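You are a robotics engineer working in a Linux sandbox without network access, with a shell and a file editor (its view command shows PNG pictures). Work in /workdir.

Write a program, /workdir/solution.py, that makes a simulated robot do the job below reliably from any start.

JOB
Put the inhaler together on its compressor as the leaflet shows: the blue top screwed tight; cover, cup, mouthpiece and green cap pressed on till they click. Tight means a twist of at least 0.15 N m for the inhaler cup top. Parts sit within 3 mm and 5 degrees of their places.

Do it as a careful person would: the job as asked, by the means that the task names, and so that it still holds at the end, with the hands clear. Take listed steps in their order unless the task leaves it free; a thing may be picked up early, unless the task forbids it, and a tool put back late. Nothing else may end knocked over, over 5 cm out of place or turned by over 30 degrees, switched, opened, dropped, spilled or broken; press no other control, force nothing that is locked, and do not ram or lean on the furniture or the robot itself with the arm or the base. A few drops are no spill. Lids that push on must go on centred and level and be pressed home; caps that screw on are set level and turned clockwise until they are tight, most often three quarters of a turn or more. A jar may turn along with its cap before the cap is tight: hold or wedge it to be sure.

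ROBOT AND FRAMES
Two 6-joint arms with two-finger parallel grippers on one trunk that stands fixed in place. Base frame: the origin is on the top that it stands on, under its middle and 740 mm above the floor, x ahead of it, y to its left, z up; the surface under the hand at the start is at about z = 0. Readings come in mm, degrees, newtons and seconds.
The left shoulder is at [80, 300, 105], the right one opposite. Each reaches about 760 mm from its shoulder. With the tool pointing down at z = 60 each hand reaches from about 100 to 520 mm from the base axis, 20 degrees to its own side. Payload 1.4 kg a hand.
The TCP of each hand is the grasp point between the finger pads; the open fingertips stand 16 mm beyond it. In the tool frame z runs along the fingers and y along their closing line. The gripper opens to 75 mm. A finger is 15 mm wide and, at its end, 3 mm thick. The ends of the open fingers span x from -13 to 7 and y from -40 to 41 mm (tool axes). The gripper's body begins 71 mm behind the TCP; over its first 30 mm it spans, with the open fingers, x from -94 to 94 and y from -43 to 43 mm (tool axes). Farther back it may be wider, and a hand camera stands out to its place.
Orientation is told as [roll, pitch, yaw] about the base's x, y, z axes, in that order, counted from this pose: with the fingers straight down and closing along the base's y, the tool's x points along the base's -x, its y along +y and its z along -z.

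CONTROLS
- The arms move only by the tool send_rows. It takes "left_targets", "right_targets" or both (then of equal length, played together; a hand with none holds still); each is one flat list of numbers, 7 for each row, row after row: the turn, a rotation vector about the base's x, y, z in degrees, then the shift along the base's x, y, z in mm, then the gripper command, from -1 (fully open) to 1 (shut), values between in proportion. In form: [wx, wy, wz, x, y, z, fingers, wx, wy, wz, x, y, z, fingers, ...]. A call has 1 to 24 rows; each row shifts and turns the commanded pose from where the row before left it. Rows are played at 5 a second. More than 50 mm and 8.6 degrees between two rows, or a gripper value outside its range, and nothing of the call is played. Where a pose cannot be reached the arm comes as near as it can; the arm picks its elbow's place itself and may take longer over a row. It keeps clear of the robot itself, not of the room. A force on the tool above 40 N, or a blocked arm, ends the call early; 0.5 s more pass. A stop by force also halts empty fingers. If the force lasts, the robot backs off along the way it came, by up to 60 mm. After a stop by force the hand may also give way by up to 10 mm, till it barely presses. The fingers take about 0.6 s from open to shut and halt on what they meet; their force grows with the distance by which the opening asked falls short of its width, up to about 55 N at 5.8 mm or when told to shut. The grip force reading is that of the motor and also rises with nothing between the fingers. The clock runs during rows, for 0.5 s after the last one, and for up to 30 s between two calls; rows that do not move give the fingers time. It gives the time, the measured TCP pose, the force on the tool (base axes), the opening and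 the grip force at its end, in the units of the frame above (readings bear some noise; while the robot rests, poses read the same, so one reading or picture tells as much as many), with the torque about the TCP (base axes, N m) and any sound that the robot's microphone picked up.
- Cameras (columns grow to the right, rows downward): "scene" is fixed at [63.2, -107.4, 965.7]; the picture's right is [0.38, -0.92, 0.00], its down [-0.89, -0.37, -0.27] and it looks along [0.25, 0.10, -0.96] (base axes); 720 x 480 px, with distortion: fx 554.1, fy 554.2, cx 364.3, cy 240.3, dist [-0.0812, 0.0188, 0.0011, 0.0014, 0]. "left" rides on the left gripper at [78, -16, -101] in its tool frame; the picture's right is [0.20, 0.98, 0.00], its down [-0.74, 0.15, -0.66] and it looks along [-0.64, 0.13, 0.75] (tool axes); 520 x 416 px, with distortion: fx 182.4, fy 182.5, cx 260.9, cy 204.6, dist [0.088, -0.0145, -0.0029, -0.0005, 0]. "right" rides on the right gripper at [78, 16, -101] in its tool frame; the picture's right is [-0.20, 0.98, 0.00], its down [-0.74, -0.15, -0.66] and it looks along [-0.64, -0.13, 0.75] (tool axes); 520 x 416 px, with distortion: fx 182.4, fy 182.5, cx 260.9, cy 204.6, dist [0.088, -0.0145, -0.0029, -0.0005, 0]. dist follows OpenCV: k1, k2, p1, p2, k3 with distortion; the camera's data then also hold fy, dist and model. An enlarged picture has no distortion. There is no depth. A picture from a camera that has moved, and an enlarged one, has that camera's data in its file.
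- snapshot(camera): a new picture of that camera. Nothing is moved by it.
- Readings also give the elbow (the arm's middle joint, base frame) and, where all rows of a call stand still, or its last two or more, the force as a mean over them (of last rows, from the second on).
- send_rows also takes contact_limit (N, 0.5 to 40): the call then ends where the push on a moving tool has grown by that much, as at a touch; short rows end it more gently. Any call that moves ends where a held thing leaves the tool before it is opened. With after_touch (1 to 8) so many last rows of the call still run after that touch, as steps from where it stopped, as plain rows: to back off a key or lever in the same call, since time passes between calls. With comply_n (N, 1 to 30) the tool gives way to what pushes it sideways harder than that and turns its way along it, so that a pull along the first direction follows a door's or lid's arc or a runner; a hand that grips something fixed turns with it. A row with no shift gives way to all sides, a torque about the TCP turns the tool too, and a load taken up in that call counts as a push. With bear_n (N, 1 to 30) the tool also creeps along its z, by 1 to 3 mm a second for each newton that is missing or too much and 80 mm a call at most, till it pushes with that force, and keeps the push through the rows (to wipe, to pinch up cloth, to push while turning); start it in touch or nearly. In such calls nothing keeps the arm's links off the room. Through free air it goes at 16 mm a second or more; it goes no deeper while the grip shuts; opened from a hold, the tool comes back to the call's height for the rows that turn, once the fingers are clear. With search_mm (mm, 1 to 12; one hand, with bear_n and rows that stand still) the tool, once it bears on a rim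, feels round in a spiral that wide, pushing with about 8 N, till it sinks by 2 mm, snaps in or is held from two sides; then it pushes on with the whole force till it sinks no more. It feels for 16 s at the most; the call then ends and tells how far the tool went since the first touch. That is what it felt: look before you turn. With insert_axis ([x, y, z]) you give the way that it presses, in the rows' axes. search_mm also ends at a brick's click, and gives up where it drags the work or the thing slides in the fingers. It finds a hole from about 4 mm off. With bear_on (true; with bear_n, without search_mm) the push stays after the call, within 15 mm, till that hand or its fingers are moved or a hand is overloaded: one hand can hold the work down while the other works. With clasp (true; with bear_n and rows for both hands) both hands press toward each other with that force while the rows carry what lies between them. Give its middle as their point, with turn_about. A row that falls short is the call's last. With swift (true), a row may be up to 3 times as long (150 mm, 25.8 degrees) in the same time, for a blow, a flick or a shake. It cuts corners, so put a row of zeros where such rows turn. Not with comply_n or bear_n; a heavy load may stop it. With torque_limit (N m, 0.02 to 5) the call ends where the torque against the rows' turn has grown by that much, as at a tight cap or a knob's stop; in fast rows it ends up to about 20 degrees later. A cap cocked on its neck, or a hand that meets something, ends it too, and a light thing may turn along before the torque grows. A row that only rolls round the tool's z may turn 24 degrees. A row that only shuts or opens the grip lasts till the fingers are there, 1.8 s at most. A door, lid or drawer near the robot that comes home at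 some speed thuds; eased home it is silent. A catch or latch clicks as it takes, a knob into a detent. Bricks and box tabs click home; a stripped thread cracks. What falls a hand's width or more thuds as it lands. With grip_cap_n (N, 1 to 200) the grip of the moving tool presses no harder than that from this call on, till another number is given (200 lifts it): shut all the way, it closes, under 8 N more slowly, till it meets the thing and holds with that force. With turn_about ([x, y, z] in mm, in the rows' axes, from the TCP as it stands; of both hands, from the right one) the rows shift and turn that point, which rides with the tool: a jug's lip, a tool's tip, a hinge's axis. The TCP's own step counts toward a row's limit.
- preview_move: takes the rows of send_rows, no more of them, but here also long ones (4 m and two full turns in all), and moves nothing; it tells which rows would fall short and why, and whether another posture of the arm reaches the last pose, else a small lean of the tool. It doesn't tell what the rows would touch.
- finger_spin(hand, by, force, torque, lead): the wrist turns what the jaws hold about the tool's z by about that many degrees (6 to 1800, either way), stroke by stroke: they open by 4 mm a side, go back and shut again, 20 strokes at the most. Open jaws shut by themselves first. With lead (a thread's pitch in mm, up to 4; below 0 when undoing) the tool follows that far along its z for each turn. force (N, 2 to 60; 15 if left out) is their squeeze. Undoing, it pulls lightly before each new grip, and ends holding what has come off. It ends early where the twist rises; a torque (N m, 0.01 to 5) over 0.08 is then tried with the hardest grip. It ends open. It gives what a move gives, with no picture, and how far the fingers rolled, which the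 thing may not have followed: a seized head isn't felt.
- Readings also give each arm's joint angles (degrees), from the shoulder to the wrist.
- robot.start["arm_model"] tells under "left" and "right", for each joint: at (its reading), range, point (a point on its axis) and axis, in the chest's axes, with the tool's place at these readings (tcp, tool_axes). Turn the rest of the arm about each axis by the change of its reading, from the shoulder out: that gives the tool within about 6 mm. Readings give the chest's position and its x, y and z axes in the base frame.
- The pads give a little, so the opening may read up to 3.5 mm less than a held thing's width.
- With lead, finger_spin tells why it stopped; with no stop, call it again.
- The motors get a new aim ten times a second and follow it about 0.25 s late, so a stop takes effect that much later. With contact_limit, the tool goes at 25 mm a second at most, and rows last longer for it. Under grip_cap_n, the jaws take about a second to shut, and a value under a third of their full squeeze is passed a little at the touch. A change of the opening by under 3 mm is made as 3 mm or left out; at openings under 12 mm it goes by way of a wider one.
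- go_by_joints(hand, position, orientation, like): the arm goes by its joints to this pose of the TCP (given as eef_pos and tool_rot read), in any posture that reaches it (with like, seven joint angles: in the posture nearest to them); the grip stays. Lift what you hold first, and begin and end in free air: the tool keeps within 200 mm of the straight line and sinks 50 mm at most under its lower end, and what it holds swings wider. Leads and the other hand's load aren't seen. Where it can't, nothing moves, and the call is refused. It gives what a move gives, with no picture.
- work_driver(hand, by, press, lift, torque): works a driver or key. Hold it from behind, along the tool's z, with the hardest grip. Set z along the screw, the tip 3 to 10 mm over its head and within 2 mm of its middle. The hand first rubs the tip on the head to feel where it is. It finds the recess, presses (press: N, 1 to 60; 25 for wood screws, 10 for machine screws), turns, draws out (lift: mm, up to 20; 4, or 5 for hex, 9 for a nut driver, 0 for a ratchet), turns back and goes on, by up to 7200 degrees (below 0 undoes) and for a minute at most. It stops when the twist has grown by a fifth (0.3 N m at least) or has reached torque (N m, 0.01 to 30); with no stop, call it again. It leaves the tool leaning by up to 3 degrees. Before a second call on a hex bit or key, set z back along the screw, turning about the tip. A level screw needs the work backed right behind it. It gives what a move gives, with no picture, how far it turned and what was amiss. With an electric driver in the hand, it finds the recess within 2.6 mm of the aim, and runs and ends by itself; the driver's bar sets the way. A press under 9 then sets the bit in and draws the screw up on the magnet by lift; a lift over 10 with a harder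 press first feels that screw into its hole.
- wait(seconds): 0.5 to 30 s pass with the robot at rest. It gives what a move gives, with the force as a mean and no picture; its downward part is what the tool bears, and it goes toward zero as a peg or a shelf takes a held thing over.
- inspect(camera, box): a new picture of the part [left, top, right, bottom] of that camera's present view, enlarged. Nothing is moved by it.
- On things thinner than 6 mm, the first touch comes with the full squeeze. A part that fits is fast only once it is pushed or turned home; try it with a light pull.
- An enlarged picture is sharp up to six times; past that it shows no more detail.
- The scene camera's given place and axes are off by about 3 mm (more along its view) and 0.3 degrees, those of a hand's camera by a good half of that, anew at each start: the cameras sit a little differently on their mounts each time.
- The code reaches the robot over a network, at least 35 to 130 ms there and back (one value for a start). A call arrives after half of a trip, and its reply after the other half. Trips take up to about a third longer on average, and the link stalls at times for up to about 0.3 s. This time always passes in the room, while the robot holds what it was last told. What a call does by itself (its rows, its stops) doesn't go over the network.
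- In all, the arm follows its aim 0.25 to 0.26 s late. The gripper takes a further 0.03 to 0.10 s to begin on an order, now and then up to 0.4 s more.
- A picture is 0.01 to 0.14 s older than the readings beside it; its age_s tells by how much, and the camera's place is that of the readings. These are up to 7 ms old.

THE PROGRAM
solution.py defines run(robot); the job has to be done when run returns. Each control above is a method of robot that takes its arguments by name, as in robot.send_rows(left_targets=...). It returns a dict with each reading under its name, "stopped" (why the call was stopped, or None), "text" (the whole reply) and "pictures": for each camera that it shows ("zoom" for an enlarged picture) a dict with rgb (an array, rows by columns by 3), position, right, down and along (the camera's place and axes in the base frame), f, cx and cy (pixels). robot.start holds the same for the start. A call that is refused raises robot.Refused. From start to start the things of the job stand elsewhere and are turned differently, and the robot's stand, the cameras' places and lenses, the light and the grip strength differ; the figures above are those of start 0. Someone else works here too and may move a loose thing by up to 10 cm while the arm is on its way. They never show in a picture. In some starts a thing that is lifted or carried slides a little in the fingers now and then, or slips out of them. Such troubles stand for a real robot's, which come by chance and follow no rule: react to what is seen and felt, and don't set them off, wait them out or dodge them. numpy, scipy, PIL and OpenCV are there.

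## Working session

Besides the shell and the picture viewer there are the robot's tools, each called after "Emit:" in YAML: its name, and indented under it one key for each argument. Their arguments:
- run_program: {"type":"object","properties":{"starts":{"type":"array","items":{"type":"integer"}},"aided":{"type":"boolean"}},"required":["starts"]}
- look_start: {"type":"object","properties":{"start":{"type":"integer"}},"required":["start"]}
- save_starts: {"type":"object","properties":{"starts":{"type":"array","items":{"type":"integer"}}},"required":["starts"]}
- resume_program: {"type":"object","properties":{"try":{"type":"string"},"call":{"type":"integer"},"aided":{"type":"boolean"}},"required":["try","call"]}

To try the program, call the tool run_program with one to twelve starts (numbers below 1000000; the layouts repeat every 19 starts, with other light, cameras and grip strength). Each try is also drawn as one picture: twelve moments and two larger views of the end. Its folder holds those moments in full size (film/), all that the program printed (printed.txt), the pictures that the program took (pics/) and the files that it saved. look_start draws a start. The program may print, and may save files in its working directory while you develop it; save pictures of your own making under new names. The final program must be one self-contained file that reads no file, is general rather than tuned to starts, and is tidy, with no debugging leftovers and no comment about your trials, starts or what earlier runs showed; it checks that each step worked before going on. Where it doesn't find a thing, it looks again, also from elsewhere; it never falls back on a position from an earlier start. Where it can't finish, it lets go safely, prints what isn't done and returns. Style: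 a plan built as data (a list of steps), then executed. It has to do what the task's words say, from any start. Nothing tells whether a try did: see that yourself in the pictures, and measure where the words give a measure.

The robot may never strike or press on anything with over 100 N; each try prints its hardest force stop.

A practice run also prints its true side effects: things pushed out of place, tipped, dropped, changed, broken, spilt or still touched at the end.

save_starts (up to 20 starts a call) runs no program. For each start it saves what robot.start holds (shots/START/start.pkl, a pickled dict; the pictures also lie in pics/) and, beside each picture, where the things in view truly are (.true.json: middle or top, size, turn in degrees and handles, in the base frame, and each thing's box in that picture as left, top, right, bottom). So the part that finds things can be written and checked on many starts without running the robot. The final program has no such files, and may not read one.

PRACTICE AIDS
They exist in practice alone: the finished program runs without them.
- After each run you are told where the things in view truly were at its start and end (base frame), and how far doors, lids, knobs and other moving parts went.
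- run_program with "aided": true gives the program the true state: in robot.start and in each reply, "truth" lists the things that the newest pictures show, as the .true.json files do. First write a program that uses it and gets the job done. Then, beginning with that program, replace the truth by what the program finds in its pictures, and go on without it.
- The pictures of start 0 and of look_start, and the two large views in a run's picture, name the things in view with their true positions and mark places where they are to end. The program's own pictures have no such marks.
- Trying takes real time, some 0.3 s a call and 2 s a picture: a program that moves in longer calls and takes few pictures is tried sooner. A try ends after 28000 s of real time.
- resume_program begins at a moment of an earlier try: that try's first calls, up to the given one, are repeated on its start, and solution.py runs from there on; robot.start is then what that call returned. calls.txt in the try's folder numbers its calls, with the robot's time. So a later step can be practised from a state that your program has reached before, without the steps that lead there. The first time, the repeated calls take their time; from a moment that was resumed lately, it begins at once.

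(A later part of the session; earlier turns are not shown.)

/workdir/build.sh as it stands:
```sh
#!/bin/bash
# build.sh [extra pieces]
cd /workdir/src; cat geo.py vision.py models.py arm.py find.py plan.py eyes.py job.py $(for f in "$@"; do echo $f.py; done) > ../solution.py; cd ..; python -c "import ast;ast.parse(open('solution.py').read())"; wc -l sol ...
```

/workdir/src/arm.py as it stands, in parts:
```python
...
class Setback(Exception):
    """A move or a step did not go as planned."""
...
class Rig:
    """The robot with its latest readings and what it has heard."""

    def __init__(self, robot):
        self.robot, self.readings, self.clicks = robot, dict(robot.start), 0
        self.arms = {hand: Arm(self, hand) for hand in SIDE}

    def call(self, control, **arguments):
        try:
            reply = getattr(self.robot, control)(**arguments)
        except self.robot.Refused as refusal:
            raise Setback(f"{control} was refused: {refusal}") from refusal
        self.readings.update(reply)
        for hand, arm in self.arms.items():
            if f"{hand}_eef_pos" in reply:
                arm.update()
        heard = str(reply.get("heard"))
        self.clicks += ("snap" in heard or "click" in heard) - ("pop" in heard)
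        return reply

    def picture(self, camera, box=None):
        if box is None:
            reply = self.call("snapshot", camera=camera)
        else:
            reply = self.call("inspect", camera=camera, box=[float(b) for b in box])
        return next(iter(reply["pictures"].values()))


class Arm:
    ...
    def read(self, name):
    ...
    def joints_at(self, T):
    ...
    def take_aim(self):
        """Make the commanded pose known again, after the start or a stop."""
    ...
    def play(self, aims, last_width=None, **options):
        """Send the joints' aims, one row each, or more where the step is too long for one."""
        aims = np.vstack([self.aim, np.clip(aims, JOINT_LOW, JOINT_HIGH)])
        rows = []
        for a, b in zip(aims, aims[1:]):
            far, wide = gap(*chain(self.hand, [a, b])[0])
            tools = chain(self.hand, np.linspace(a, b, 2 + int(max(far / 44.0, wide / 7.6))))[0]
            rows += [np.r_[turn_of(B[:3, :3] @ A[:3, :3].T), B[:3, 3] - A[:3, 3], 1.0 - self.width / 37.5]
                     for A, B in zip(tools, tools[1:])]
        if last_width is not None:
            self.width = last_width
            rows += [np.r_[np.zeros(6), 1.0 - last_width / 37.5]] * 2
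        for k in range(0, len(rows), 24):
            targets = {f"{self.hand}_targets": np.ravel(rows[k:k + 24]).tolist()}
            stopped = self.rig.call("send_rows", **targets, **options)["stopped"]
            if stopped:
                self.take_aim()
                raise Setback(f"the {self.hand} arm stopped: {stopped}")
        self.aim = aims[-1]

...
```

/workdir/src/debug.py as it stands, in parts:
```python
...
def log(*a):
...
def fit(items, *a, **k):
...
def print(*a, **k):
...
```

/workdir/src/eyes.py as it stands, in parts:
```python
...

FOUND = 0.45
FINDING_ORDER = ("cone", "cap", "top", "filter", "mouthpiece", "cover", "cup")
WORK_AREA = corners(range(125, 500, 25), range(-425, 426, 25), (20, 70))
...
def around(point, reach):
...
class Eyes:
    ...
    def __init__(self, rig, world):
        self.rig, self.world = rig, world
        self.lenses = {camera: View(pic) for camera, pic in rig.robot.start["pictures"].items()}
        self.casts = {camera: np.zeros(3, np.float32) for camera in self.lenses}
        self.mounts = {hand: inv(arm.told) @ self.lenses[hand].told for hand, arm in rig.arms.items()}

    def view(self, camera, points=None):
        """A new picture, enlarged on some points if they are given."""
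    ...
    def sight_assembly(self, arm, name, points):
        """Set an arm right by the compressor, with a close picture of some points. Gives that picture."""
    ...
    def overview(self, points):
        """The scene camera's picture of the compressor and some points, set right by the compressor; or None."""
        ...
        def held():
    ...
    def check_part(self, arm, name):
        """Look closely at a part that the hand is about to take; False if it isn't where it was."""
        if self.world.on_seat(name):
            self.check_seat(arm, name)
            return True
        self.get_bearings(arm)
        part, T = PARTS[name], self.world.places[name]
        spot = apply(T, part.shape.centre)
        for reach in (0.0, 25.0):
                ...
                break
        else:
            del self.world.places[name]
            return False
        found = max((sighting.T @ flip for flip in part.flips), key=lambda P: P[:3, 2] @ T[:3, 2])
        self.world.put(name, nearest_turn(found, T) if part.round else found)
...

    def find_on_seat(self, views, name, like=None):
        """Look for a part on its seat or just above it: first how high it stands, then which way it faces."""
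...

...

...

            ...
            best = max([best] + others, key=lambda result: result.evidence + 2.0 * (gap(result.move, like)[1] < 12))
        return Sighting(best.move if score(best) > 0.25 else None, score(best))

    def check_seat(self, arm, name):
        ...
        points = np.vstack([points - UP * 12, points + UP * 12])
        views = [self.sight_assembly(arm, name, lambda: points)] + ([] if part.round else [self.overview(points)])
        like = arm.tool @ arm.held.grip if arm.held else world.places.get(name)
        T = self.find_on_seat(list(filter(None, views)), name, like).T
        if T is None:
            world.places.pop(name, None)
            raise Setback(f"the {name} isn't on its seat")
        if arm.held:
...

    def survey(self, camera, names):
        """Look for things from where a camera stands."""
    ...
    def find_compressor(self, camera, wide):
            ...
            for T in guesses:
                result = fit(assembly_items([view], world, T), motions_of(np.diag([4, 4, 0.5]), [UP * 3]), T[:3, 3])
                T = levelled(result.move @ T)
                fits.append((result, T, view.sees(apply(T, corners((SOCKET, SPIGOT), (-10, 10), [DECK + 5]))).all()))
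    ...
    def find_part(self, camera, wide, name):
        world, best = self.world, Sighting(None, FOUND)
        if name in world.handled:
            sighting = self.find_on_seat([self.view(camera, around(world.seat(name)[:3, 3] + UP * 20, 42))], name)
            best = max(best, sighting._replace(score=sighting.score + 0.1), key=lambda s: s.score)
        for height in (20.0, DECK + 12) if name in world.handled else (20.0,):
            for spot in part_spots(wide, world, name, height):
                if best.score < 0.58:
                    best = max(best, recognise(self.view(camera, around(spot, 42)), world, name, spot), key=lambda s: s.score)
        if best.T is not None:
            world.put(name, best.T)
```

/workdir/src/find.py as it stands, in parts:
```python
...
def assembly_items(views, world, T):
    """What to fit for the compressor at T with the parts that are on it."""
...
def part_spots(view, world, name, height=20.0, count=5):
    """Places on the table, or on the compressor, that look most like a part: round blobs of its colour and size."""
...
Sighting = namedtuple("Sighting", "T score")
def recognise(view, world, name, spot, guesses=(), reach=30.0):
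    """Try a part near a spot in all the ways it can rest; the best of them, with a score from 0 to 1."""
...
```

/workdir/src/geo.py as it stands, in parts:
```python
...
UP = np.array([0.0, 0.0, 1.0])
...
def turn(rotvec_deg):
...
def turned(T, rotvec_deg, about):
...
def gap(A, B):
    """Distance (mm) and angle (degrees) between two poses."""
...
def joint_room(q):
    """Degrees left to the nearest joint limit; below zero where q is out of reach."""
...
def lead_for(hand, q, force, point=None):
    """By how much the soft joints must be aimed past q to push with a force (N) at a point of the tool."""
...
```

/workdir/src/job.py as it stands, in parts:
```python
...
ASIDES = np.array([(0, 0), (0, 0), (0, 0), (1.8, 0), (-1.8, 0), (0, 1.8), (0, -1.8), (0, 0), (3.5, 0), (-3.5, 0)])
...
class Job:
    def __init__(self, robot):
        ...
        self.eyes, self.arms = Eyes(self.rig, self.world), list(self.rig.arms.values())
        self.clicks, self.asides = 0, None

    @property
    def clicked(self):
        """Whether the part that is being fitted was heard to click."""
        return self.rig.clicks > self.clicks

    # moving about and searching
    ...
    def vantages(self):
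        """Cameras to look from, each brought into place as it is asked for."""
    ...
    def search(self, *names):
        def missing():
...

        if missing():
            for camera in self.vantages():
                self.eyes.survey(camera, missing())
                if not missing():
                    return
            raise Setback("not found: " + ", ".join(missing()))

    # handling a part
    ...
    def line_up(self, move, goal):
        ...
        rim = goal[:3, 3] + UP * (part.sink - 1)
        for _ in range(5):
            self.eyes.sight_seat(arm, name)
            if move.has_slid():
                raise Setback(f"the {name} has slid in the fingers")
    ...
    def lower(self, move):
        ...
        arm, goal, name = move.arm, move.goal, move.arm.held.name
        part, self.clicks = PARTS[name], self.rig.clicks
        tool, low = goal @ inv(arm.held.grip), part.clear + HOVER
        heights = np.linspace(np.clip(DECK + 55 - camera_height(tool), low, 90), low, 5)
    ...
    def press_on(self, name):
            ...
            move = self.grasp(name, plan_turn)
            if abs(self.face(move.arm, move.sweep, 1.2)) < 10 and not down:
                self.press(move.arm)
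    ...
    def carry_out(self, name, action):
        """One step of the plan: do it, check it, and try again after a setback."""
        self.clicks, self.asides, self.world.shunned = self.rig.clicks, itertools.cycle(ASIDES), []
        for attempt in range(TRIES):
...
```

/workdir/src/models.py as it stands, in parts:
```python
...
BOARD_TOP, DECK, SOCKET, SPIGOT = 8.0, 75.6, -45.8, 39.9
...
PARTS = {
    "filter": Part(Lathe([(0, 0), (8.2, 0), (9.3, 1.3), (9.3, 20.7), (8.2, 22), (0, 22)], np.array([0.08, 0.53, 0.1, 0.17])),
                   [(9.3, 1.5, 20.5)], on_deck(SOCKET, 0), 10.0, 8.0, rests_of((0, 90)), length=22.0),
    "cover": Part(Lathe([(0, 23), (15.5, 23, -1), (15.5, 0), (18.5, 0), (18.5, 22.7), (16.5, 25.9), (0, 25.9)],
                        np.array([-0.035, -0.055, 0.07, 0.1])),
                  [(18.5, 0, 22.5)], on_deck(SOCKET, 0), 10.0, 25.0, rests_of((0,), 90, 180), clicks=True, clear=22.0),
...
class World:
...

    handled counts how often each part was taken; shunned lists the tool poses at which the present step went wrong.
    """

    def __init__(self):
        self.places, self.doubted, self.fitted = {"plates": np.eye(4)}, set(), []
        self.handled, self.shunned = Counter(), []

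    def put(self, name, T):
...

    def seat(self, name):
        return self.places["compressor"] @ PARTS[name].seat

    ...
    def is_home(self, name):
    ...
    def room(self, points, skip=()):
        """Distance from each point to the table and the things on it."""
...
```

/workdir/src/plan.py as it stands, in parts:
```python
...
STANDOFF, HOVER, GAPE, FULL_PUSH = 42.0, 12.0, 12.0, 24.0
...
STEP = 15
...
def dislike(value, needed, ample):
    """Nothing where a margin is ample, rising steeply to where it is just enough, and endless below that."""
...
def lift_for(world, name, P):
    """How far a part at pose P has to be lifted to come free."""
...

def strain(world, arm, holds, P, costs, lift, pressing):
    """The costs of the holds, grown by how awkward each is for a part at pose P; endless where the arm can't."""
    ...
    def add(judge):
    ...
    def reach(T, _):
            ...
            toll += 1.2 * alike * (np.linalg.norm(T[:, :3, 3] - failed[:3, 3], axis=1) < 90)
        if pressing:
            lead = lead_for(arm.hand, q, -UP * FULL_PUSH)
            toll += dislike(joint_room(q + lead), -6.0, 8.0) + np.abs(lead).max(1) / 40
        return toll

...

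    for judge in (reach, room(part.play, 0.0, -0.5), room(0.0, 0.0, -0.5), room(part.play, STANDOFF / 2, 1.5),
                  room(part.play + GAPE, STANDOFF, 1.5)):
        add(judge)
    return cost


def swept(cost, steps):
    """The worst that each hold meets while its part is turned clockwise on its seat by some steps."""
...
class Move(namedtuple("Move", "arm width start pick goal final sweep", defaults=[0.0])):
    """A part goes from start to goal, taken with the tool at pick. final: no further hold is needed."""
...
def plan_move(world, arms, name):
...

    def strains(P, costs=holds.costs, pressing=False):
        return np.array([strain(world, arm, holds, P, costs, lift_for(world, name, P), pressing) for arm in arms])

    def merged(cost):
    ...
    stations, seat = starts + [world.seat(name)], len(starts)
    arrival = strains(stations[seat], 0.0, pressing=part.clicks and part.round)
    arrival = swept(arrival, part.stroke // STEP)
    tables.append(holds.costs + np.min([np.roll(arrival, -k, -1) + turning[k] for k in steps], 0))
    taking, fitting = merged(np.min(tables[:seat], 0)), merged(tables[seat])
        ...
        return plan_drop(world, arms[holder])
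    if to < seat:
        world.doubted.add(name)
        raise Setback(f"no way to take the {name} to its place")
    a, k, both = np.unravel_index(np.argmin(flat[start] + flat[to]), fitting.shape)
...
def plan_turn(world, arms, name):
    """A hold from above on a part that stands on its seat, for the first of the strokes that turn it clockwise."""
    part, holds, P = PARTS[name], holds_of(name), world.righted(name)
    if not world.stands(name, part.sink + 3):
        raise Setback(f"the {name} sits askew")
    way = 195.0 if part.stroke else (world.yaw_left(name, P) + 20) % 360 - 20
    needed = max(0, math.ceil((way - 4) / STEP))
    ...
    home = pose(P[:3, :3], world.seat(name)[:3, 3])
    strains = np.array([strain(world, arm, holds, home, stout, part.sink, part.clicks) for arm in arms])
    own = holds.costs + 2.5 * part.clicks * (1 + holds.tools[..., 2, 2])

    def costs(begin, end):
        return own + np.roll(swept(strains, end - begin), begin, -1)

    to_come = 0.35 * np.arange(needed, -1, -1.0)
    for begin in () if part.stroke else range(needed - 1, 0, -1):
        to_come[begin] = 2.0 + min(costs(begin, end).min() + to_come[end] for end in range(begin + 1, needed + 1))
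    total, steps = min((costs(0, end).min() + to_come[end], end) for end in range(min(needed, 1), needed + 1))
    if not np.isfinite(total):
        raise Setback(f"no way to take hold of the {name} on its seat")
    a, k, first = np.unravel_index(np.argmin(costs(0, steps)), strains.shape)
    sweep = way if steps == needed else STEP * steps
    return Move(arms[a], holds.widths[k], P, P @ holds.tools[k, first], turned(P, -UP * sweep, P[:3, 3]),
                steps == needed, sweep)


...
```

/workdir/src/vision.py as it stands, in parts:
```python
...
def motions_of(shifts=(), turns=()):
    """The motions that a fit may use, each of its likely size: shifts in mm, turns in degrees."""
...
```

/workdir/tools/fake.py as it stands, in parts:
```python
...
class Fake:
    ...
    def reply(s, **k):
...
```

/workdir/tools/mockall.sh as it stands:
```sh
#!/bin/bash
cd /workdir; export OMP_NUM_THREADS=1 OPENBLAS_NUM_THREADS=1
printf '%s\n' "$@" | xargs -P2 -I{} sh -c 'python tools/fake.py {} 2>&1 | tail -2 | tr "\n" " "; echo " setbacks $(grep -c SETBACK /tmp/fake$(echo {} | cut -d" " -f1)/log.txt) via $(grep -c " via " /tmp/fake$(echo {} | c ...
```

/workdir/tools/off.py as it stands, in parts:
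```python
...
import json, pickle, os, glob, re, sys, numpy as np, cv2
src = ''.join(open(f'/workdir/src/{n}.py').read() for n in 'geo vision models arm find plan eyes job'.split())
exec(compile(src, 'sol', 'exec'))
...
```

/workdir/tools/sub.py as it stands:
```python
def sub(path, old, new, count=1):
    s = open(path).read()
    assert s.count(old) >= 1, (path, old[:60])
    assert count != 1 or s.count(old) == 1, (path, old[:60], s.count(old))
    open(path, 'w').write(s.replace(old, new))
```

```bash
cd /workdir && grep -h -i "reach" runs/02[0-4]_start*/trace.txt | cut -c1-60,205-700 | head -20; grep -c -i "reach" runs/02[0-4]_start*/trace.txt | grep -v ":0"; grep -h "^\[.*\] turn mouth" runs/024_start*/log.txt | cut -c1-160
```

```text
 818.8 r play2/press/press_on         lag   0.08  -6.00  -7.  0.12   0.14   0.16  -0.03 right hand out of reach, approached as far as the arm can: row 3 (row 3: the arm would meet the robot's body; short by 3.0 mm and 1.0 degrees) right joints allow a turn about the tool's z of: [110.0, -140.0]
 820.4 r play2/stir/press             lag   0.17  -6.00  -7.  0.12   0.14   0.16  -0.03 right hand out of reach, approached as far as the arm can: row 5 (row 5: the arm would meet the robot's body; short by 17.0 mm and 3.0 degrees) right joints allow a turn about the tool's z of: [110.0, -140.0]
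 821.2 r play2/press/press_on         lag   0.25  -6.72  -8.  0.12   0.14   0.16  -0.03 right hand out of reach, approached as far as the arm can: row 1 (row 1: the arm would meet the robot's body; short by 8.0 mm and 2.0 degrees) right joints allow a turn about the tool's z of: [110.0, -140.0]
 626.4 r play2/follow/go              lag  -0.82  -2.09   1.  0.10   0.07   0.00   0.00 right hand out of reach, approached as far as the arm can: row 19 (row 19: the arm would meet the robot's body; short by 7.0 mm and 1.0 degrees) right joints allow a turn about the tool's z of: [40.0, -40.0]
 629.8 r play2/follow/go              lag  -3.14  -6.86   0.  0.16   0.03   0.06  -0.02 right hand out of reach, approached as far as the arm can: row 2 (row 2: the arm would meet the robot's body; short by 6.0 mm and 1.0 degrees) right joints allow a turn about the tool's z of: [0.0, -40.0]
 732.5 r play2/follow/go              lag  -0.79  -2.15   1.  0.22  -0.04   0.00  -0.07 right hand out of reach, approached as far as the arm can: row 19 (row 19: the arm would meet the robot's body; short by 7.0 mm and 1.0 degrees) right joints allow a turn about the tool's z of: [40.0, -40.0]
 736.9 r play2/follow/go              lag  -2.82  -5.27  -2.  0.22  -0.02   0.06  -0.07 right hand out of reach, approached as far as the arm can: row 3 (row 3: the arm would meet the robot's body; short by 6.0 mm and 1.0 degrees) right joints allow a turn about the tool's z of: [0.0, -40.0]
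runs/024_start32/trace.txt:3
runs/024_start36/trace.txt:4
[ 829.2] turn mouthpiece right True sweep 60 w 28.9 alpha 40 h 39 q [ 40  17  75  49  71 -21] [ 51  20  71  55 115  36] 1.3s
[ 720.4] turn mouthpiece right False sweep 45 w 28.9 alpha 30 h 44 q [48  3 89 59 92  5] [ 54  11  79  72 114  52] 1.1s
[ 760.7] turn mouthpiece right True sweep 81 w 28.9 alpha 70 h 6 q [ 24  12 101  61  21 -81] [ 59 -22 142  -7 117  13] 1.2s
[ 773.2] turn mouthpiece left False sweep 120 w 28.9 alpha 70 h 6 q [ 77  31  77  31 153  52] [ 44  35  69  42  21 -57] 1.0s
[ 828.1] turn mouthpiece left True sweep 15 w 28.9 alpha 50 h 44 q [ 70  32  56  52 127  43] [ 68  24  71  37 115  26] 1.6s
[ 778.9] turn mouthpiece right True sweep -0 w 28.9 alpha 40 h 20 q [ 53  29  64  52  73 -22] [ 53  29  64  53  73 -22] 0.8s
[ 908.1] turn mouthpiece left True sweep 0 w 28.9 alpha 20 h 21 q [20 16 77 70 98 23] [20 16 77 70 98 23] 1.0s
[ 772.9] turn mouthpiece left False sweep 60 w 28.9 alpha 40 h 44 q [47 -2 96 42 90  1] [ 35  15  74  71  52 -65] 3.4s
[ 813.3] turn mouthpiece left False sweep 75 w 28.9 alpha 50 h 44 q [ 62  16  78  73 138  78] [ 42 -11 111  27  79  -7] 1.9s
[ 856.6] turn mouthpiece left False sweep 120 w 28.9 alpha 60 h 9 q [ 65   3 107  36 144  56] [ 26  17  88  67  29 -84] 3.7s
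[ 897.3] turn mouthpiece left True sweep 36 w 28.9 alpha 30 h 44 q [ 53  16  72  72 115  56] [49  8 83 57 99 18] 1.3s
[ 805.5] turn mouthpiece right True sweep 15 w 28.9 alpha 30 h 20 q [ 47  22  71  61 100  22] [ 48  25  66  67 107  37] 1.0s
[ 743.9] turn mouthpiece right True sweep -0 w 28.9 alpha 30 h 34 q [ 44  22  66  65 104  30] [ 44  22  66  65 104  30] 1.1s
[ 876.2] turn mouthpiece right True sweep 73 w 28.9 alpha 50 h 18 q [ 48  29  68  37  59 -29] [ 63  34  59  45 124  36] 0.7s
[ 930.1] turn mouthpiece right True sweep -10 w 28.9 alpha 50 h 20 q [ 63  31  65  38 120  29] [ 61  27  72  31 112  20] 0.7s
[ 962.4] turn mouthpiece right True sweep 5 w 28.9 alpha 50 h 21 q [ 60  25  75  29 107  16] [ 61  27  72  31 112  20] 0.7s
[ 939.5] turn mouthpiece right True sweep -15 w 28.9 alpha 30 h 36 q [ 47  20  67  67 110  36] [ 46  17  72  61 103  20] 1.4s
```

```bash
cd /workdir && cat tools/fake.py
```

```text
"""fake.py LAYOUT [trouble 0..1] [seed]: run solution.py's control flow on a mock robot (no real vision)."""
import sys, pickle, os, random, time
L = int(sys.argv[1]); TROUBLE = float(sys.argv[2]) if len(sys.argv) > 2 else 0; random.seed(sys.argv[-1])
src = open('/workdir/solution.py').read(); os.makedirs(f'/tmp/fake{L}', exist_ok=True); os.chdir(f'/tmp/fake{L}')
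G = {'__name__': 'x'}; exec(compile(src, 'solution.py', 'exec'), G); globals().update({k: v for k, v in G.items() if k not in ('print', '__name__', 'time')})
start = pickle.load(open(f'/workdir/shots/{L}/start.pkl', 'rb')); TRUE = pickle.load(open(f'/workdir/worlds/{L}.pkl', 'rb'))
bad = lambda p=1.0: random.random() < TROUBLE * p
class Fake:
    class Refused(Exception): pass
    def __init__(s):
        s.start = start; s.r = {k: v for k, v in start.items() if k != 'pictures'}; s.strokes = 0; s.calls = 0
        s.T = {h: pose(Rotation.from_euler('xyz', start[f'{h}_tool_rot'], degrees=True).as_matrix() @ TOOL_DOWN, start[f'{h}_eef_pos']) for h in SIDE}
        s.mount = {h: inv(s.T[h]) @ View(start['pictures'][h]).told for h in SIDE}
    def reply(s, **k):
        s.calls += 1
        for h, T in s.T.items():
            s.r[f'{h}_eef_pos'] = T[:3, 3].tolist(); s.r[f'{h}_tool_rot'] = Rotation.from_matrix(T[:3, :3] @ TOOL_DOWN).as_euler('xyz', degrees=True).tolist()
        return {**s.r, 'stopped': None, 'heard': None, 'text': '', **k}
    def go_by_joints(s, hand, position, orientation):
        s.T[hand] = pose(Rotation.from_euler('xyz', orientation, degrees=True).as_matrix() @ TOOL_DOWN, position); return s.reply()
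    def send_rows(s, left_targets=None, right_targets=None, **k):
        h = 'left' if left_targets else 'right'; rows = np.reshape(left_targets or right_targets, (-1, 7)); extra = {}
        assert len(rows) <= 24 and np.abs(rows[:, 6]).max() <= 1 and np.linalg.norm(rows[:, :3], axis=1).max() < 8.6 and np.linalg.norm(rows[:, 3:6], axis=1).max() < 50, rows
        for r in rows: s.T[h] = pose(turn(r[:3]) @ s.T[h][:3, :3], s.T[h][:3, 3] + r[3:6])
        s.r['t'] += len(rows) / 5 + .5; want = (1 - rows[-1, 6]) * 37.5
        fr = {}; f = sys._getframe()
        while f: fr.setdefault(f.f_code.co_name, f.f_locals); f = f.f_back
        if want > 1: s.r[f'{h}_opening'] = want; s.r[f'{h}_ft_torque'] = [0, 0, 0]
        elif 'grip_cap_n' in k: s.r[f'{h}_opening'] = 0 if bad(3) and 'press' not in fr else fr['grasp']['move'].width - 1.2 if 'grasp' in fr else s.r[f'{h}_opening'] if 'press' in fr or 'recover' in fr else 42.4
        elif bad(.1): s.r[f'{h}_opening'] = 0; extra['stopped'] = 'the held thing left the tool'
        if 'torque_limit' in k and 'screw_on' in fr:
            s.strokes += 1; s.r[f'{h}_ft_torque'] = [0, 0, .5 * (s.strokes > 12)]
            if s.strokes > 12 and s.strokes % 2: extra['stopped'] = 'torque'
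        if fr.get('press', {}).get('force', 0) == 6 and not bad(3): extra['heard'] = 'snap'
        if bad(.05): extra['stopped'] = 'force'
        return s.reply(**extra)
    def snapshot(s, camera, box=None):
        p = dict(start['pictures'][camera])
        if camera in SIDE:
            T = s.T[camera] @ s.mount[camera]; p.update(right=T[:3, 0], down=T[:3, 1], along=T[:3, 2], position=T[:3, 3])
        return {'pictures': {camera: p}, 'stopped': None}
    def inspect(s, camera, box):
        assert box[0] >= -1e-6 and box[1] >= -1e-6 and box[2] > box[0] and box[3] > box[1], box
        return s.snapshot(camera)
def ffit(items, motions, pivot, others=(), searches=2, start=0):
    return Fit(np.eye(4), 0.1 if bad() else 0.6, 100, motions.T @ motions * .2)
G['_fit' if '_fit' in G else 'fit'] = ffit
G['overlay'] = lambda *a, **k: ''
G['recognise'] = lambda view, world, name, spot, *a: Sighting(TRUE[name], .7) if name in TRUE and not bad() and np.linalg.norm((apply(TRUE[name], PARTS[name].shape.centre) - spot)[:2]) < 40 else Sighting(None, 0.0)
G['part_spots'] = lambda view, world, name, h=20: [apply(TRUE[name], PARTS[name].shape.centre)] if name in TRUE else []
G['find_board'] = lambda view: None if bad(3) else (TRUE['board'], np.eye(4))
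G['compressor_guesses'] = lambda *a: [TRUE['compressor']]
G['find_leaflet'] = lambda *a: TRUE['leaflet']
_ai = Arm.__init__
def ai(self, *a): _ai(self, *a); self.slack *= 0; self.droop *= 0
Arm.__init__ = ai
_lg = Job.let_go
def lg(self, arm):
    TRUE[arm.held.name] = arm.tool @ arm.held.grip; _lg(self, arm)
Job.let_go = lg
_fos = Eyes.find_on_seat
def fos(self, *a):
    name = a[1]; r = _fos(self, *a)
    return r if TRUE[name][2, 3] > DECK - 20 or any(x.held for x in self.rig.arms.values()) else Sighting(None, 0.25)
Eyes.find_on_seat = fos
t = time.time(); R = Fake(); G['run'](R); print(f"layout {L}: {R.r['t']:.0f} s, {R.calls} calls, real {time.time() - t:.0f} s")
```

```bash
cd /workdir && cat > tools/t26.py <<'E'
exec(open('/workdir/tools/off.py').read())
for f in sorted(glob.glob('runs/02[2-9]_start*/log.txt')):
    out = []; cur = None; force = 0
    for l in open(f):
        m = re.search(r'(plan|turn) (cover|cup|cap|mouthpiece) (\w+) (final|True).*alpha (\d+).* q \[.*?\] \[(.*?)\]', l)
        if m:
            q = np.array(m[6].split(), float); lead = lead_for(m[3], q, -UP * 24)
            cur = f"{m[2][:3]} a{m[5]} L{np.abs(lead).max():.0f} r{joint_room(q + lead):.0f}"
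        m = re.search(r'push (\d+) ', l)
        if m: force = int(m[1])
        if '>>' in l and ('snap' in l or 'click' in l): out.append(f'{cur} F{force + 3}'); force = 0
    print(f[5:16], ' | '.join(out))
E
python tools/t26.py
```

```text
022_start22 cov a30 L7 r24 F18 | cup a70 L14 r29 F18 | mou a20 L5 r16 F18 | cap a30 L9 r11 F15
022_start26 None F15 | cup a80 L24 r32 F15 | mou a30 L9 r13 F21 | cap a30 L10 r11 F18
022_start29 cov a10 L6 r22 F15 | cup a60 L17 r21 F18 | mou a20 L7 r10 F21 | cap a30 L12 r12 F18
022_start30 cov a10 L5 r23 F15 | cup a70 L18 r20 F18 | mou a70 L16 r26 F21
022_start31 
022_start38 cov a30 L9 r22 F18 | cup a60 L13 r36 F15 | mou a70 L29 r40 F18 | cap a30 L11 r10 F15
023_start22 cov a30 L7 r24 F18 | cup a60 L13 r36 F18 | mou a20 L5 r16 F18 | cap a30 L8 r13 F12
023_start26 cov a20 L13 r20 F12 | cup a80 L24 r32 F18 | mou a30 L9 r12 F21 | cap a29 L10 r10 F18
023_start30 cov a10 L5 r22 F15 | cup a50 L21 r32 F18 | mou a70 L23 r36 F15 | cap a40 L9 r11 F12
023_start31 cov a30 L8 r24 F15 | cup a50 L21 r8 F15 | mou a30 L11 r7 F18
023_start32 cov a50 L12 r38 F15 | cup a60 L13 r34 F15 | mou a50 L11 r24 F18 | cap a30 L10 r12 F15
023_start33 cov a30 L9 r20 F18 | cup a60 L13 r36 F15 | mou a30 L10 r10 F21 | cap a30 L13 r13 F18
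023_start34 cov a10 L5 r24 F18 | cup a70 L25 r32 F18 | mou a30 L9 r13 F18 | cap a50 L11 r21 F18
023_start35 
023_start36 cov a10 L6 r22 F15 | cup a60 L13 r36 F15 | mou a30 L8 r15 F18 | cap a30 L10 r11 F18
023_start37 cov a10 L7 r20 F15 | cup a70 L14 r27 F15
023_start39 cov a20 L7 r18 F18 | cup a70 L14 r27 F15 | mou a90 L31 r43 F15 | cap a40 L17 r16 F15
023_start44 cov a10 L6 r21 F12 | cup a48 L21 r15 F15 | mou a50 L21 r37 F15 | cap a31 L16 r4 F15
024_start31 cov a40 L9 r27 F15 | cup a50 L21 r9 F15 | mou a40 L14 r19 F18 | cap a60 L15 r32 F15
024_start32 cov a30 L9 r27 F15 | cup a60 L13 r35 F15 | mou a70 L26 r26 F30
024_start35 cov a20 L6 r26 F15 | cup a50 L22 r29 F18 | mou a50 L20 r31 F18 | cap a40 L19 r19 F18
024_start36 cov a10 L6 r22 F15 | cup a60 L12 r37 F15
024_start37 cov a10 L7 r21 F15 | cup a70 L21 r35 F18 | mou a40 L14 r21 F21 | cap a40 L16 r18 F15
024_start40 cov a20 L7 r22 F15 | cup a60 L18 r43 F18 | mou a20 L6 r14 F18 | cap a30 L9 r11 F18
024_start42 cov a10 L6 r20 F18 | cup a70 L16 r27 F15 | mou a30 L13 r18 F18 | cap a30 L12 r13 F18
024_start43 cov a10 L6 r22 F18 | cup a50 L21 r28 F15 | mou a30 L8 r13 F18 | cap a30 L11 r13 F15
024_start46 cov a10 L7 r19 F15 | cup a60 L13 r34 F15 | mou a30 L10 r13 F18 | cap a30 L12 r14 F18
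024_start47 cov a20 L7 r19 F18 | cup a60 L13 r34 F18 | mou a50 L17 r26 F18 | cap a30 L11 r14 F15
024_start48 cov a10 L6 r21 F18 | cup a70 L19 r24 F15 | mou a30 L12 r15 F18 | cap a40 L14 r17 F18
024_start57 cov a20 L7 r22 F15 | cup a50 L20 r10 F18
```

```bash
cd /workdir && cp -r src src_bak_024 && cat > /tmp/ed1.py <<'E'
exec(open('/workdir/tools/sub.py').read())
A, P, Y, J, M = (f'/workdir/src/{n}.py' for n in 'arm plan eyes job models'.split())
# (a) rows that were cut short
sub(A, '''            stopped = self.rig.call("send_rows", **targets, **options)["stopped"]
            if stopped:
                self.take_aim()
                raise Setback(f"the {self.hand} arm stopped: {stopped}")
''', '''            reply = self.rig.call("send_rows", **targets, **options)
            if reply["stopped"] or "out of reach" in reply["text"]:
                self.take_aim()
                raise Setback(f"the {self.hand} arm stopped: {reply['stopped'] or 'out of reach'}")
''')
sub(A, '''    """The robot with its latest readings and what it has heard."""
''', '''    """The robot with its latest readings, and the clicks heard from the part that is being fitted."""
''')
sub(A, '''        self.clicks += ("snap" in heard or "click" in heard) - ("pop" in heard)
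''', '''        self.clicks = max(0, self.clicks + ("snap" in heard or "click" in heard) - ("pop" in heard))
''')
# (b) pressing
sub(P, 'def strain(world, arm, holds, P, costs, lift, pressing):', 'def strain(world, arm, holds, P, costs, lift):')
sub(P, '''        if pressing:
            lead = lead_for(arm.hand, q, -UP * FULL_PUSH)
            toll += dislike(joint_room(q + lead), -6.0, 8.0) + np.abs(lead).max(1) / 40
''', '')
sub(P, '''    for judge in (reach, room(part.play, 0.0, -0.5), room(0.0, 0.0, -0.5), room(part.play, STANDOFF / 2, 1.5),
                  room(part.play + GAPE, STANDOFF, 1.5)):
        add(judge)
    return cost
''', '''    for judge in (reach, room(part.play, 0.0, -0.5), room(0.0 if arm.held else -2.5, 0.0, -0.5),
                  room(part.play, STANDOFF / 2, 1.5), room(part.play + GAPE, STANDOFF, 1.5)):
        add(judge)
    return cost


def push_strain(arm, tools):
    """How hard it is for the soft joints to press straight down with the tool at these poses."""
    q = arm.joints_at(tools)
    lead = lead_for(arm.hand, q, -UP * FULL_PUSH)
    most = np.abs(lead).max(-1)
    return dislike(joint_room(q + lead), -6.0, 8.0) + dislike(38 - most, 0.0, 30.0) + most / 40
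''')
sub(P, '''    def strains(P, costs=holds.costs, pressing=False):
        return np.array([strain(world, arm, holds, P, costs, lift_for(world, name, P), pressing) for arm in arms])
''', '''    def strains(P, costs=holds.costs):
        return np.array([strain(world, arm, holds, P, costs, lift_for(world, name, P)) for arm in arms])
''')
sub(P, '''    arrival = strains(stations[seat], 0.0, pressing=part.clicks and part.round)
    arrival = swept(arrival, part.stroke // STEP)
''', '''    arrival = swept(strains(stations[seat], 0.0), part.stroke // STEP)
    if part.clicks and part.round:
        arrival += [push_strain(arm, stations[seat] @ holds.tools) for arm in arms]
''')
sub(P, '''    """A hold from above on a part that stands on its seat, for the first of the strokes that turn it clockwise."""
''', '''    """A hold from above on a part that stands on its seat, for the first of the strokes that turn it clockwise.

    For a part that clicks, the push counts as one more step after the last turn.
    """
''')
sub(P, '''    strains = np.array([strain(world, arm, holds, home, stout, part.sink, part.clicks) for arm in arms])
    own = holds.costs + 2.5 * part.clicks * (1 + holds.tools[..., 2, 2])

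    def costs(begin, end):
        return own + np.roll(swept(strains, end - begin), begin, -1)

    to_come = 0.35 * np.arange(needed, -1, -1.0)
    for begin in () if part.stroke else range(needed - 1, 0, -1):
        to_come[begin] = 2.0 + min(costs(begin, end).min() + to_come[end] for end in range(begin + 1, needed + 1))
    total, steps = min((costs(0, end).min() + to_come[end], end) for end in range(min(needed, 1), needed + 1))
''', '''    strains = np.array([strain(world, arm, holds, home, stout, part.sink) for arm in arms])
    pushing = np.roll([push_strain(arm, home @ holds.tools) for arm in arms], needed, -1)
    own, last = holds.costs + 2.5 * part.clicks * (1 + holds.tools[..., 2, 2]), needed + part.clicks

    def costs(begin, end):
        return own + np.roll(swept(strains, min(end, needed) - begin), begin, -1) + (pushing if end > needed else 0)

    to_come = 0.35 * np.arange(last, -1, -1.0)
    for begin in () if part.stroke else range(last - 1, 0, -1):
        to_come[begin] = 2.0 + min(costs(begin, end).min() + to_come[end] for end in range(begin + 1, last + 1))
    total, steps = min((costs(0, end).min() + to_come[end], end) for end in range(1, last + 1))
''')
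sub(P, '''    sweep = way if steps == needed else STEP * steps
    return Move(arms[a], holds.widths[k], P, P @ holds.tools[k, first], turned(P, -UP * sweep, P[:3, 3]),
                steps == needed, sweep)
''', '''    sweep = STEP * steps if steps < needed else way
    return Move(arms[a], holds.widths[k], P, P @ holds.tools[k, first], turned(P, -UP * sweep, P[:3, 3]),
                steps == last, sweep)
''')
sub(P, '''    if to < seat:
        world.doubted.add(name)
''', '''    if to < seat:
        world.forget(name)
''')
# ghosts
sub(M, '''    handled counts how often each part was taken; shunned lists the tool poses at which the present step went wrong.
''', '''    handled counts how often each part was taken; shunned lists the tool poses at which the present step went wrong,
    ghosts the sightings that have led nowhere.
''')
sub(M, '''        self.handled, self.shunned = Counter(), []
''', '''        self.handled, self.shunned, self.ghosts = Counter(), [], []
''')
sub(M, '''    def seat(self, name):
''', '''    def forget(self, name):
        if name in self.places:
            self.ghosts.append((name, self.places.pop(name)))

    def mistrust(self, name, T):
        """By how much less a sighting counts where earlier ones were given up."""
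        return 0.05 * sum(gap(T, P)[0] < 30 for other, P in self.ghosts if other == name)

    def seat(self, name):
''')
sub(Y, 'FOUND = 0.45\n', 'FOUND, SURE = 0.45, 0.55\n')
sub(Y, '''        self.rig, self.world = rig, world
''', '''        self.rig, self.world, self.hunches = rig, world, {}
''')
sub(Y, '''            del self.world.places[name]
            return False
''', '''            self.world.forget(name)
            return False
''')
sub(Y, '''            world.places.pop(name, None)
''', '''            world.forget(name)
''')
sub(Y, '''        return Sighting(best.move if score(best) > 0.25 else None, score(best))
''', '''        if part.round and self.rig.clicks and score(best) < 0.35:  # the click tells more than a faint picture
            return Sighting(like, SURE)
        return Sighting(best.move if score(best) > 0.25 else None, score(best))
''')
sub(Y, '''        views = [self.sight_assembly(arm, name, lambda: points)] + ([] if part.round else [self.overview(points)])
        like = arm.tool @ arm.held.grip if arm.held else world.places.get(name)
        T = self.find_on_seat(list(filter(None, views)), name, like).T
        if T is None:
''', '''        close = self.sight_assembly(arm, name, lambda: points)
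        like = arm.tool @ arm.held.grip if arm.held else world.places.get(name)
        T = self.find_on_seat([close], name, like).T if part.round else None
        if T is None:
            T = self.find_on_seat(list(filter(None, [close, self.overview(points)])), name, like).T
        if T is None:
''')
sub(Y, '''        world, best = self.world, Sighting(None, FOUND)
        if name in world.handled:
            sighting = self.find_on_seat([self.view(camera, around(world.seat(name)[:3, 3] + UP * 20, 42))], name)
            best = max(best, sighting._replace(score=sighting.score + 0.1), key=lambda s: s.score)
        for height in (20.0, DECK + 12) if name in world.handled else (20.0,):
            for spot in part_spots(wide, world, name, height):
                if best.score < 0.58:
                    best = max(best, recognise(self.view(camera, around(spot, 42)), world, name, spot), key=lambda s: s.score)
        if best.T is not None:
            world.put(name, best.T)
''', '''        """Put a part where it is seen for sure; of weaker sightings the best is kept as a hunch."""
        world = self.world

        def sightings():
            if name in world.handled:
                T, score = self.find_on_seat([self.view(camera, around(world.seat(name)[:3, 3] + UP * 20, 42))], name)
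                yield T, score + 0.15
            for height in (20.0, DECK + 12) if name in world.handled else (20.0,):
                for spot in part_spots(wide, world, name, height):
                    yield recognise(self.view(camera, around(spot, 42)), world, name, spot)

        best = self.hunches.pop(name, Sighting(None, FOUND - 0.03))
        for T, score in sightings():
            if T is not None:
                best = max(best, Sighting(T, score - world.mistrust(name, T)), key=lambda sighting: sighting.score)
            if best.score > SURE + 0.03:
                break
        if best.score > SURE:
            world.put(name, best.T)
        elif best.T is not None:
            self.hunches[name] = best
''')
sub(Y, '''result = fit(assembly_items([view], world, T), motions_of(np.diag([4, 4, 0.5]), [UP * 3]), T[:3, 3])
''', '''result = fit(assembly_items([view], world, T), motions_of(np.diag([6, 6, 0.5]), [UP * 5]), T[:3, 3], searches=3)
''')
sub(J, '''        self.clicks, self.asides = 0, None

    @property
    def clicked(self):
        """Whether the part that is being fitted was heard to click."""
        return self.rig.clicks > self.clicks
''', '''        self.asides = None

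    @property
    def clicked(self):
        return self.rig.clicks > 0
''')
sub(J, '''        if missing():
            for camera in self.vantages():
                self.eyes.survey(camera, missing())
                if not missing():
                    return
            raise Setback("not found: " + ", ".join(missing()))
''', '''        self.eyes.hunches = {}
        for camera in self.vantages() if missing() else ():
            self.eyes.survey(camera, missing())
            if not missing():
                return
        for name, hunch in self.eyes.hunches.items():
            self.world.put(name, hunch.T)
        if missing():
            raise Setback("not found: " + ", ".join(missing()))
''')
sub(J, "part, self.clicks = PARTS[name], self.rig.clicks\n", "part, self.rig.clicks = PARTS[name], 0\n")
sub(J, "self.clicks, self.asides, self.world.shunned = self.rig.clicks, itertools.cycle(ASIDES), []", "self.rig.clicks, self.asides, self.world.shunned = 0, itertools.cycle(ASIDES), []")
sub(J, '''        for _ in range(5):
            if self.clicked and world.is_home(name):
''', '''        for _ in range(7):
            if self.clicked and world.is_home(name):
''')
sub(J, "move.sweep, 1.2)) < 10 and not down:", "move.sweep, 1.2)) < 10 and move.final and not down:")
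E
python /tmp/ed1.py && ./build.sh debug && tools/mockall.sh 0 1 2 3 4 5 6 7 8 9 10 11 "12 0.03 1" "13 0.03 2"
```

```text
2401 solution.py
The inhaler is put together. layout 1: 377 s, 170 calls, real 25 s  setbacks 1 via 0
The inhaler is put together. layout 0: 435 s, 209 calls, real 35 s  setbacks 1 via 2
The inhaler is put together. layout 2: 429 s, 195 calls, real 34 s  setbacks 1 via 1
The inhaler is put together. layout 3: 491 s, 225 calls, real 46 s  setbacks 1 via 3
The inhaler is put together. layout 4: 480 s, 214 calls, real 34 s  setbacks 1 via 1
The inhaler is put together. layout 5: 422 s, 190 calls, real 26 s  setbacks 1 via 0
The inhaler is put together. layout 6: 503 s, 228 calls, real 37 s  setbacks 1 via 2
The inhaler is put together. layout 7: 529 s, 236 calls, real 43 s  setbacks 1 via 3
The inhaler is put together. layout 8: 485 s, 218 calls, real 43 s  setbacks 1 via 2
The inhaler is put together. layout 9: 393 s, 179 calls, real 26 s  setbacks 1 via 0
The inhaler is put together. layout 11: 400 s, 175 calls, real 22 s  setbacks 1 via 0
The inhaler is put together. layout 10: 513 s, 229 calls, real 40 s  setbacks 1 via 1
The inhaler is put together. layout 12: 465 s, 211 calls, real 30 s  setbacks 2 via 1
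The inhaler is put together. layout 13: 566 s, 257 calls, real 41 s  setbacks 5 via 2
```

```bash
cd /workdir && grep -h SETBACK /tmp/fake{1,12,13}/log.txt | cut -c1-150; grep -h "turn mouth" /tmp/fake{0,1,2,3,4,5,6,7,8,9,10,11}/log.txt | cut -c1-150; tools/mockall.sh 14 15 16 17 18 "3 0.05 7"
```

```text
[ 264.7] SETBACK the right arm stopped: torque
[  94.4] SETBACK the compressor isn't where it was
[ 318.8] SETBACK the left arm stopped: torque
[  54.0] SETBACK the compressor isn't where it was
[ 141.4] SETBACK the cone isn't in the hand
[ 170.9] SETBACK the compressor isn't where it was
[ 344.7] SETBACK the left arm stopped: torque
[ 507.3] SETBACK the cap isn't in the hand
[ 356.7] turn mouthpiece left False sweep 30 w 28.9 alpha 40 h 44 q [ 34  15  80  48  73 -21] [ 30  27  61  70  56 -54] 0.8s
[ 371.8] turn mouthpiece left True sweep 60 w 28.9 alpha 40 h 48 q [ 47  27  59  72 124  55] [37 13 82 46 84 -7] 0.7s
[ 313.4] turn mouthpiece right True sweep 0 w 28.9 alpha 30 h 18 q [  8   4 103  69  60  98] [  8   4 103  69  60  98] 0.9s
[ 368.4] turn mouthpiece left True sweep 45 w 28.9 alpha 30 h 36 q [ 27  11  81  71 115  55] [21  3 92 55 94  8] 0.9s
[ 377.9] turn mouthpiece right False sweep 30 w 28.9 alpha 30 h 39 q [ 25   0  93  66  68 -46] [ 30  -5  99  57  82 -14] 1.0s
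[ 395.9] turn mouthpiece right False sweep 120 w 28.9 alpha 50 h 44 q [ 13  -1  98  67  42 -70] [ 50   2  96  71 139  75] 1.0s
[ 418.1] turn mouthpiece right True sweep 120 w 28.9 alpha 40 h 44 q [ 19   2  92  71  52 -67] [ 45   3  91  74 128  71] 0.9s
[ 367.7] turn mouthpiece left False sweep 75 w 28.9 alpha 60 h 40 q [ 65  12  90  62 149  71] [ 39 -15 123  14  72 -11] 1.0s
[ 389.4] turn mouthpiece left False sweep 105 w 28.9 alpha 50 h 44 q [ 59   4  95  50 131  48] [ 31  12  84  65  43 -66] 1.0s
[ 411.2] turn mouthpiece left True sweep 46 w 28.9 alpha 50 h 44 q [ 61  14  81  69 138  70] [ 51  -8 110  30 106  14] 1.0s
[ 330.7] turn mouthpiece left False sweep 105 w 28.9 alpha 40 h 45 q [ 53  17  74  66 124  54] [ 34  18  73  68  55 -56] 1.0s
[ 355.0] turn mouthpiece left True sweep 60 w 28.9 alpha 40 h 46 q [ 53  17  74  67 124  55] [41  5 92 44 84 -8] 0.9s
[ 413.8] turn mouthpiece left False sweep 105 w 28.9 alpha 50 h 44 q [ 63  15  82  55 133  52] [ 37  18  77  60  45 -57] 1.0s
[ 438.1] turn mouthpiece left True sweep 46 w 28.9 alpha 40 h 46 q [ 60  21  69  67 124  53] [52  8 88 44 94  5] 1.0s
[ 431.4] turn mouthpiece right True sweep -15 w 28.9 alpha 30 h 20 q [ 47  25  67  65 110  39] [ 45  22  72  59 103  23] 1.0s
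[ 425.0] turn mouthpiece right True sweep -15 w 28.9 alpha 40 h 38 q [ 49  19  74  59 120  44] [ 46  14  82  49 111  27] 0.9s
[ 332.4] turn mouthpiece left True sweep 0 w 28.9 alpha 30 h 39 q [ 33   6  87  65 111  43] [ 33   6  87  65 111  43] 0.8s
[ 393.1] turn mouthpiece left False sweep 30 w 28.9 alpha 50 h 44 q [ 37   7  94  33  66 -22] [ 32  22  72  61  45 -57] 0.8s
[ 410.0] turn mouthpiece left False sweep 90 w 28.9 alpha 70 h 12 q [ 63  28  79  60 159  76] [ 33  -1 125 -10  58 -13] 0.8s
[ 434.5] turn mouthpiece left False sweep 60 w 28.9 alpha 40 h 39 q [ 49  14  82  47 106  20] [ 37  19  74  56  63 -38] 0.9s
[ 452.7] turn mouthpiece left True sweep 46 w 28.9 alpha 40 h 48 q [42 13 82 46 84 -8] [ 35  28  58  73  55 -57] 0.8s
[ 337.1] turn mouthpiece left True sweep 30 w 28.9 alpha 20 h 39 q [18  0 92 70 99 24] [16 -1 93 68 88 -6] 0.7s
The inhaler is put together. layout 14: 417 s, 193 calls, real 36 s  setbacks 1 via 1
The inhaler is put together. layout 15: 431 s, 200 calls, real 42 s  setbacks 1 via 1
The inhaler is put together. layout 16: 489 s, 213 calls, real 45 s  setbacks 1 via 2
The inhaler is put together. layout 17: 460 s, 217 calls, real 47 s  setbacks 1 via 3
The inhaler is put together. layout 18: 429 s, 194 calls, real 36 s  setbacks 1 via 1
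The inhaler is put together. layout 3: 550 s, 266 calls, real 46 s  setbacks 7 via 1
```

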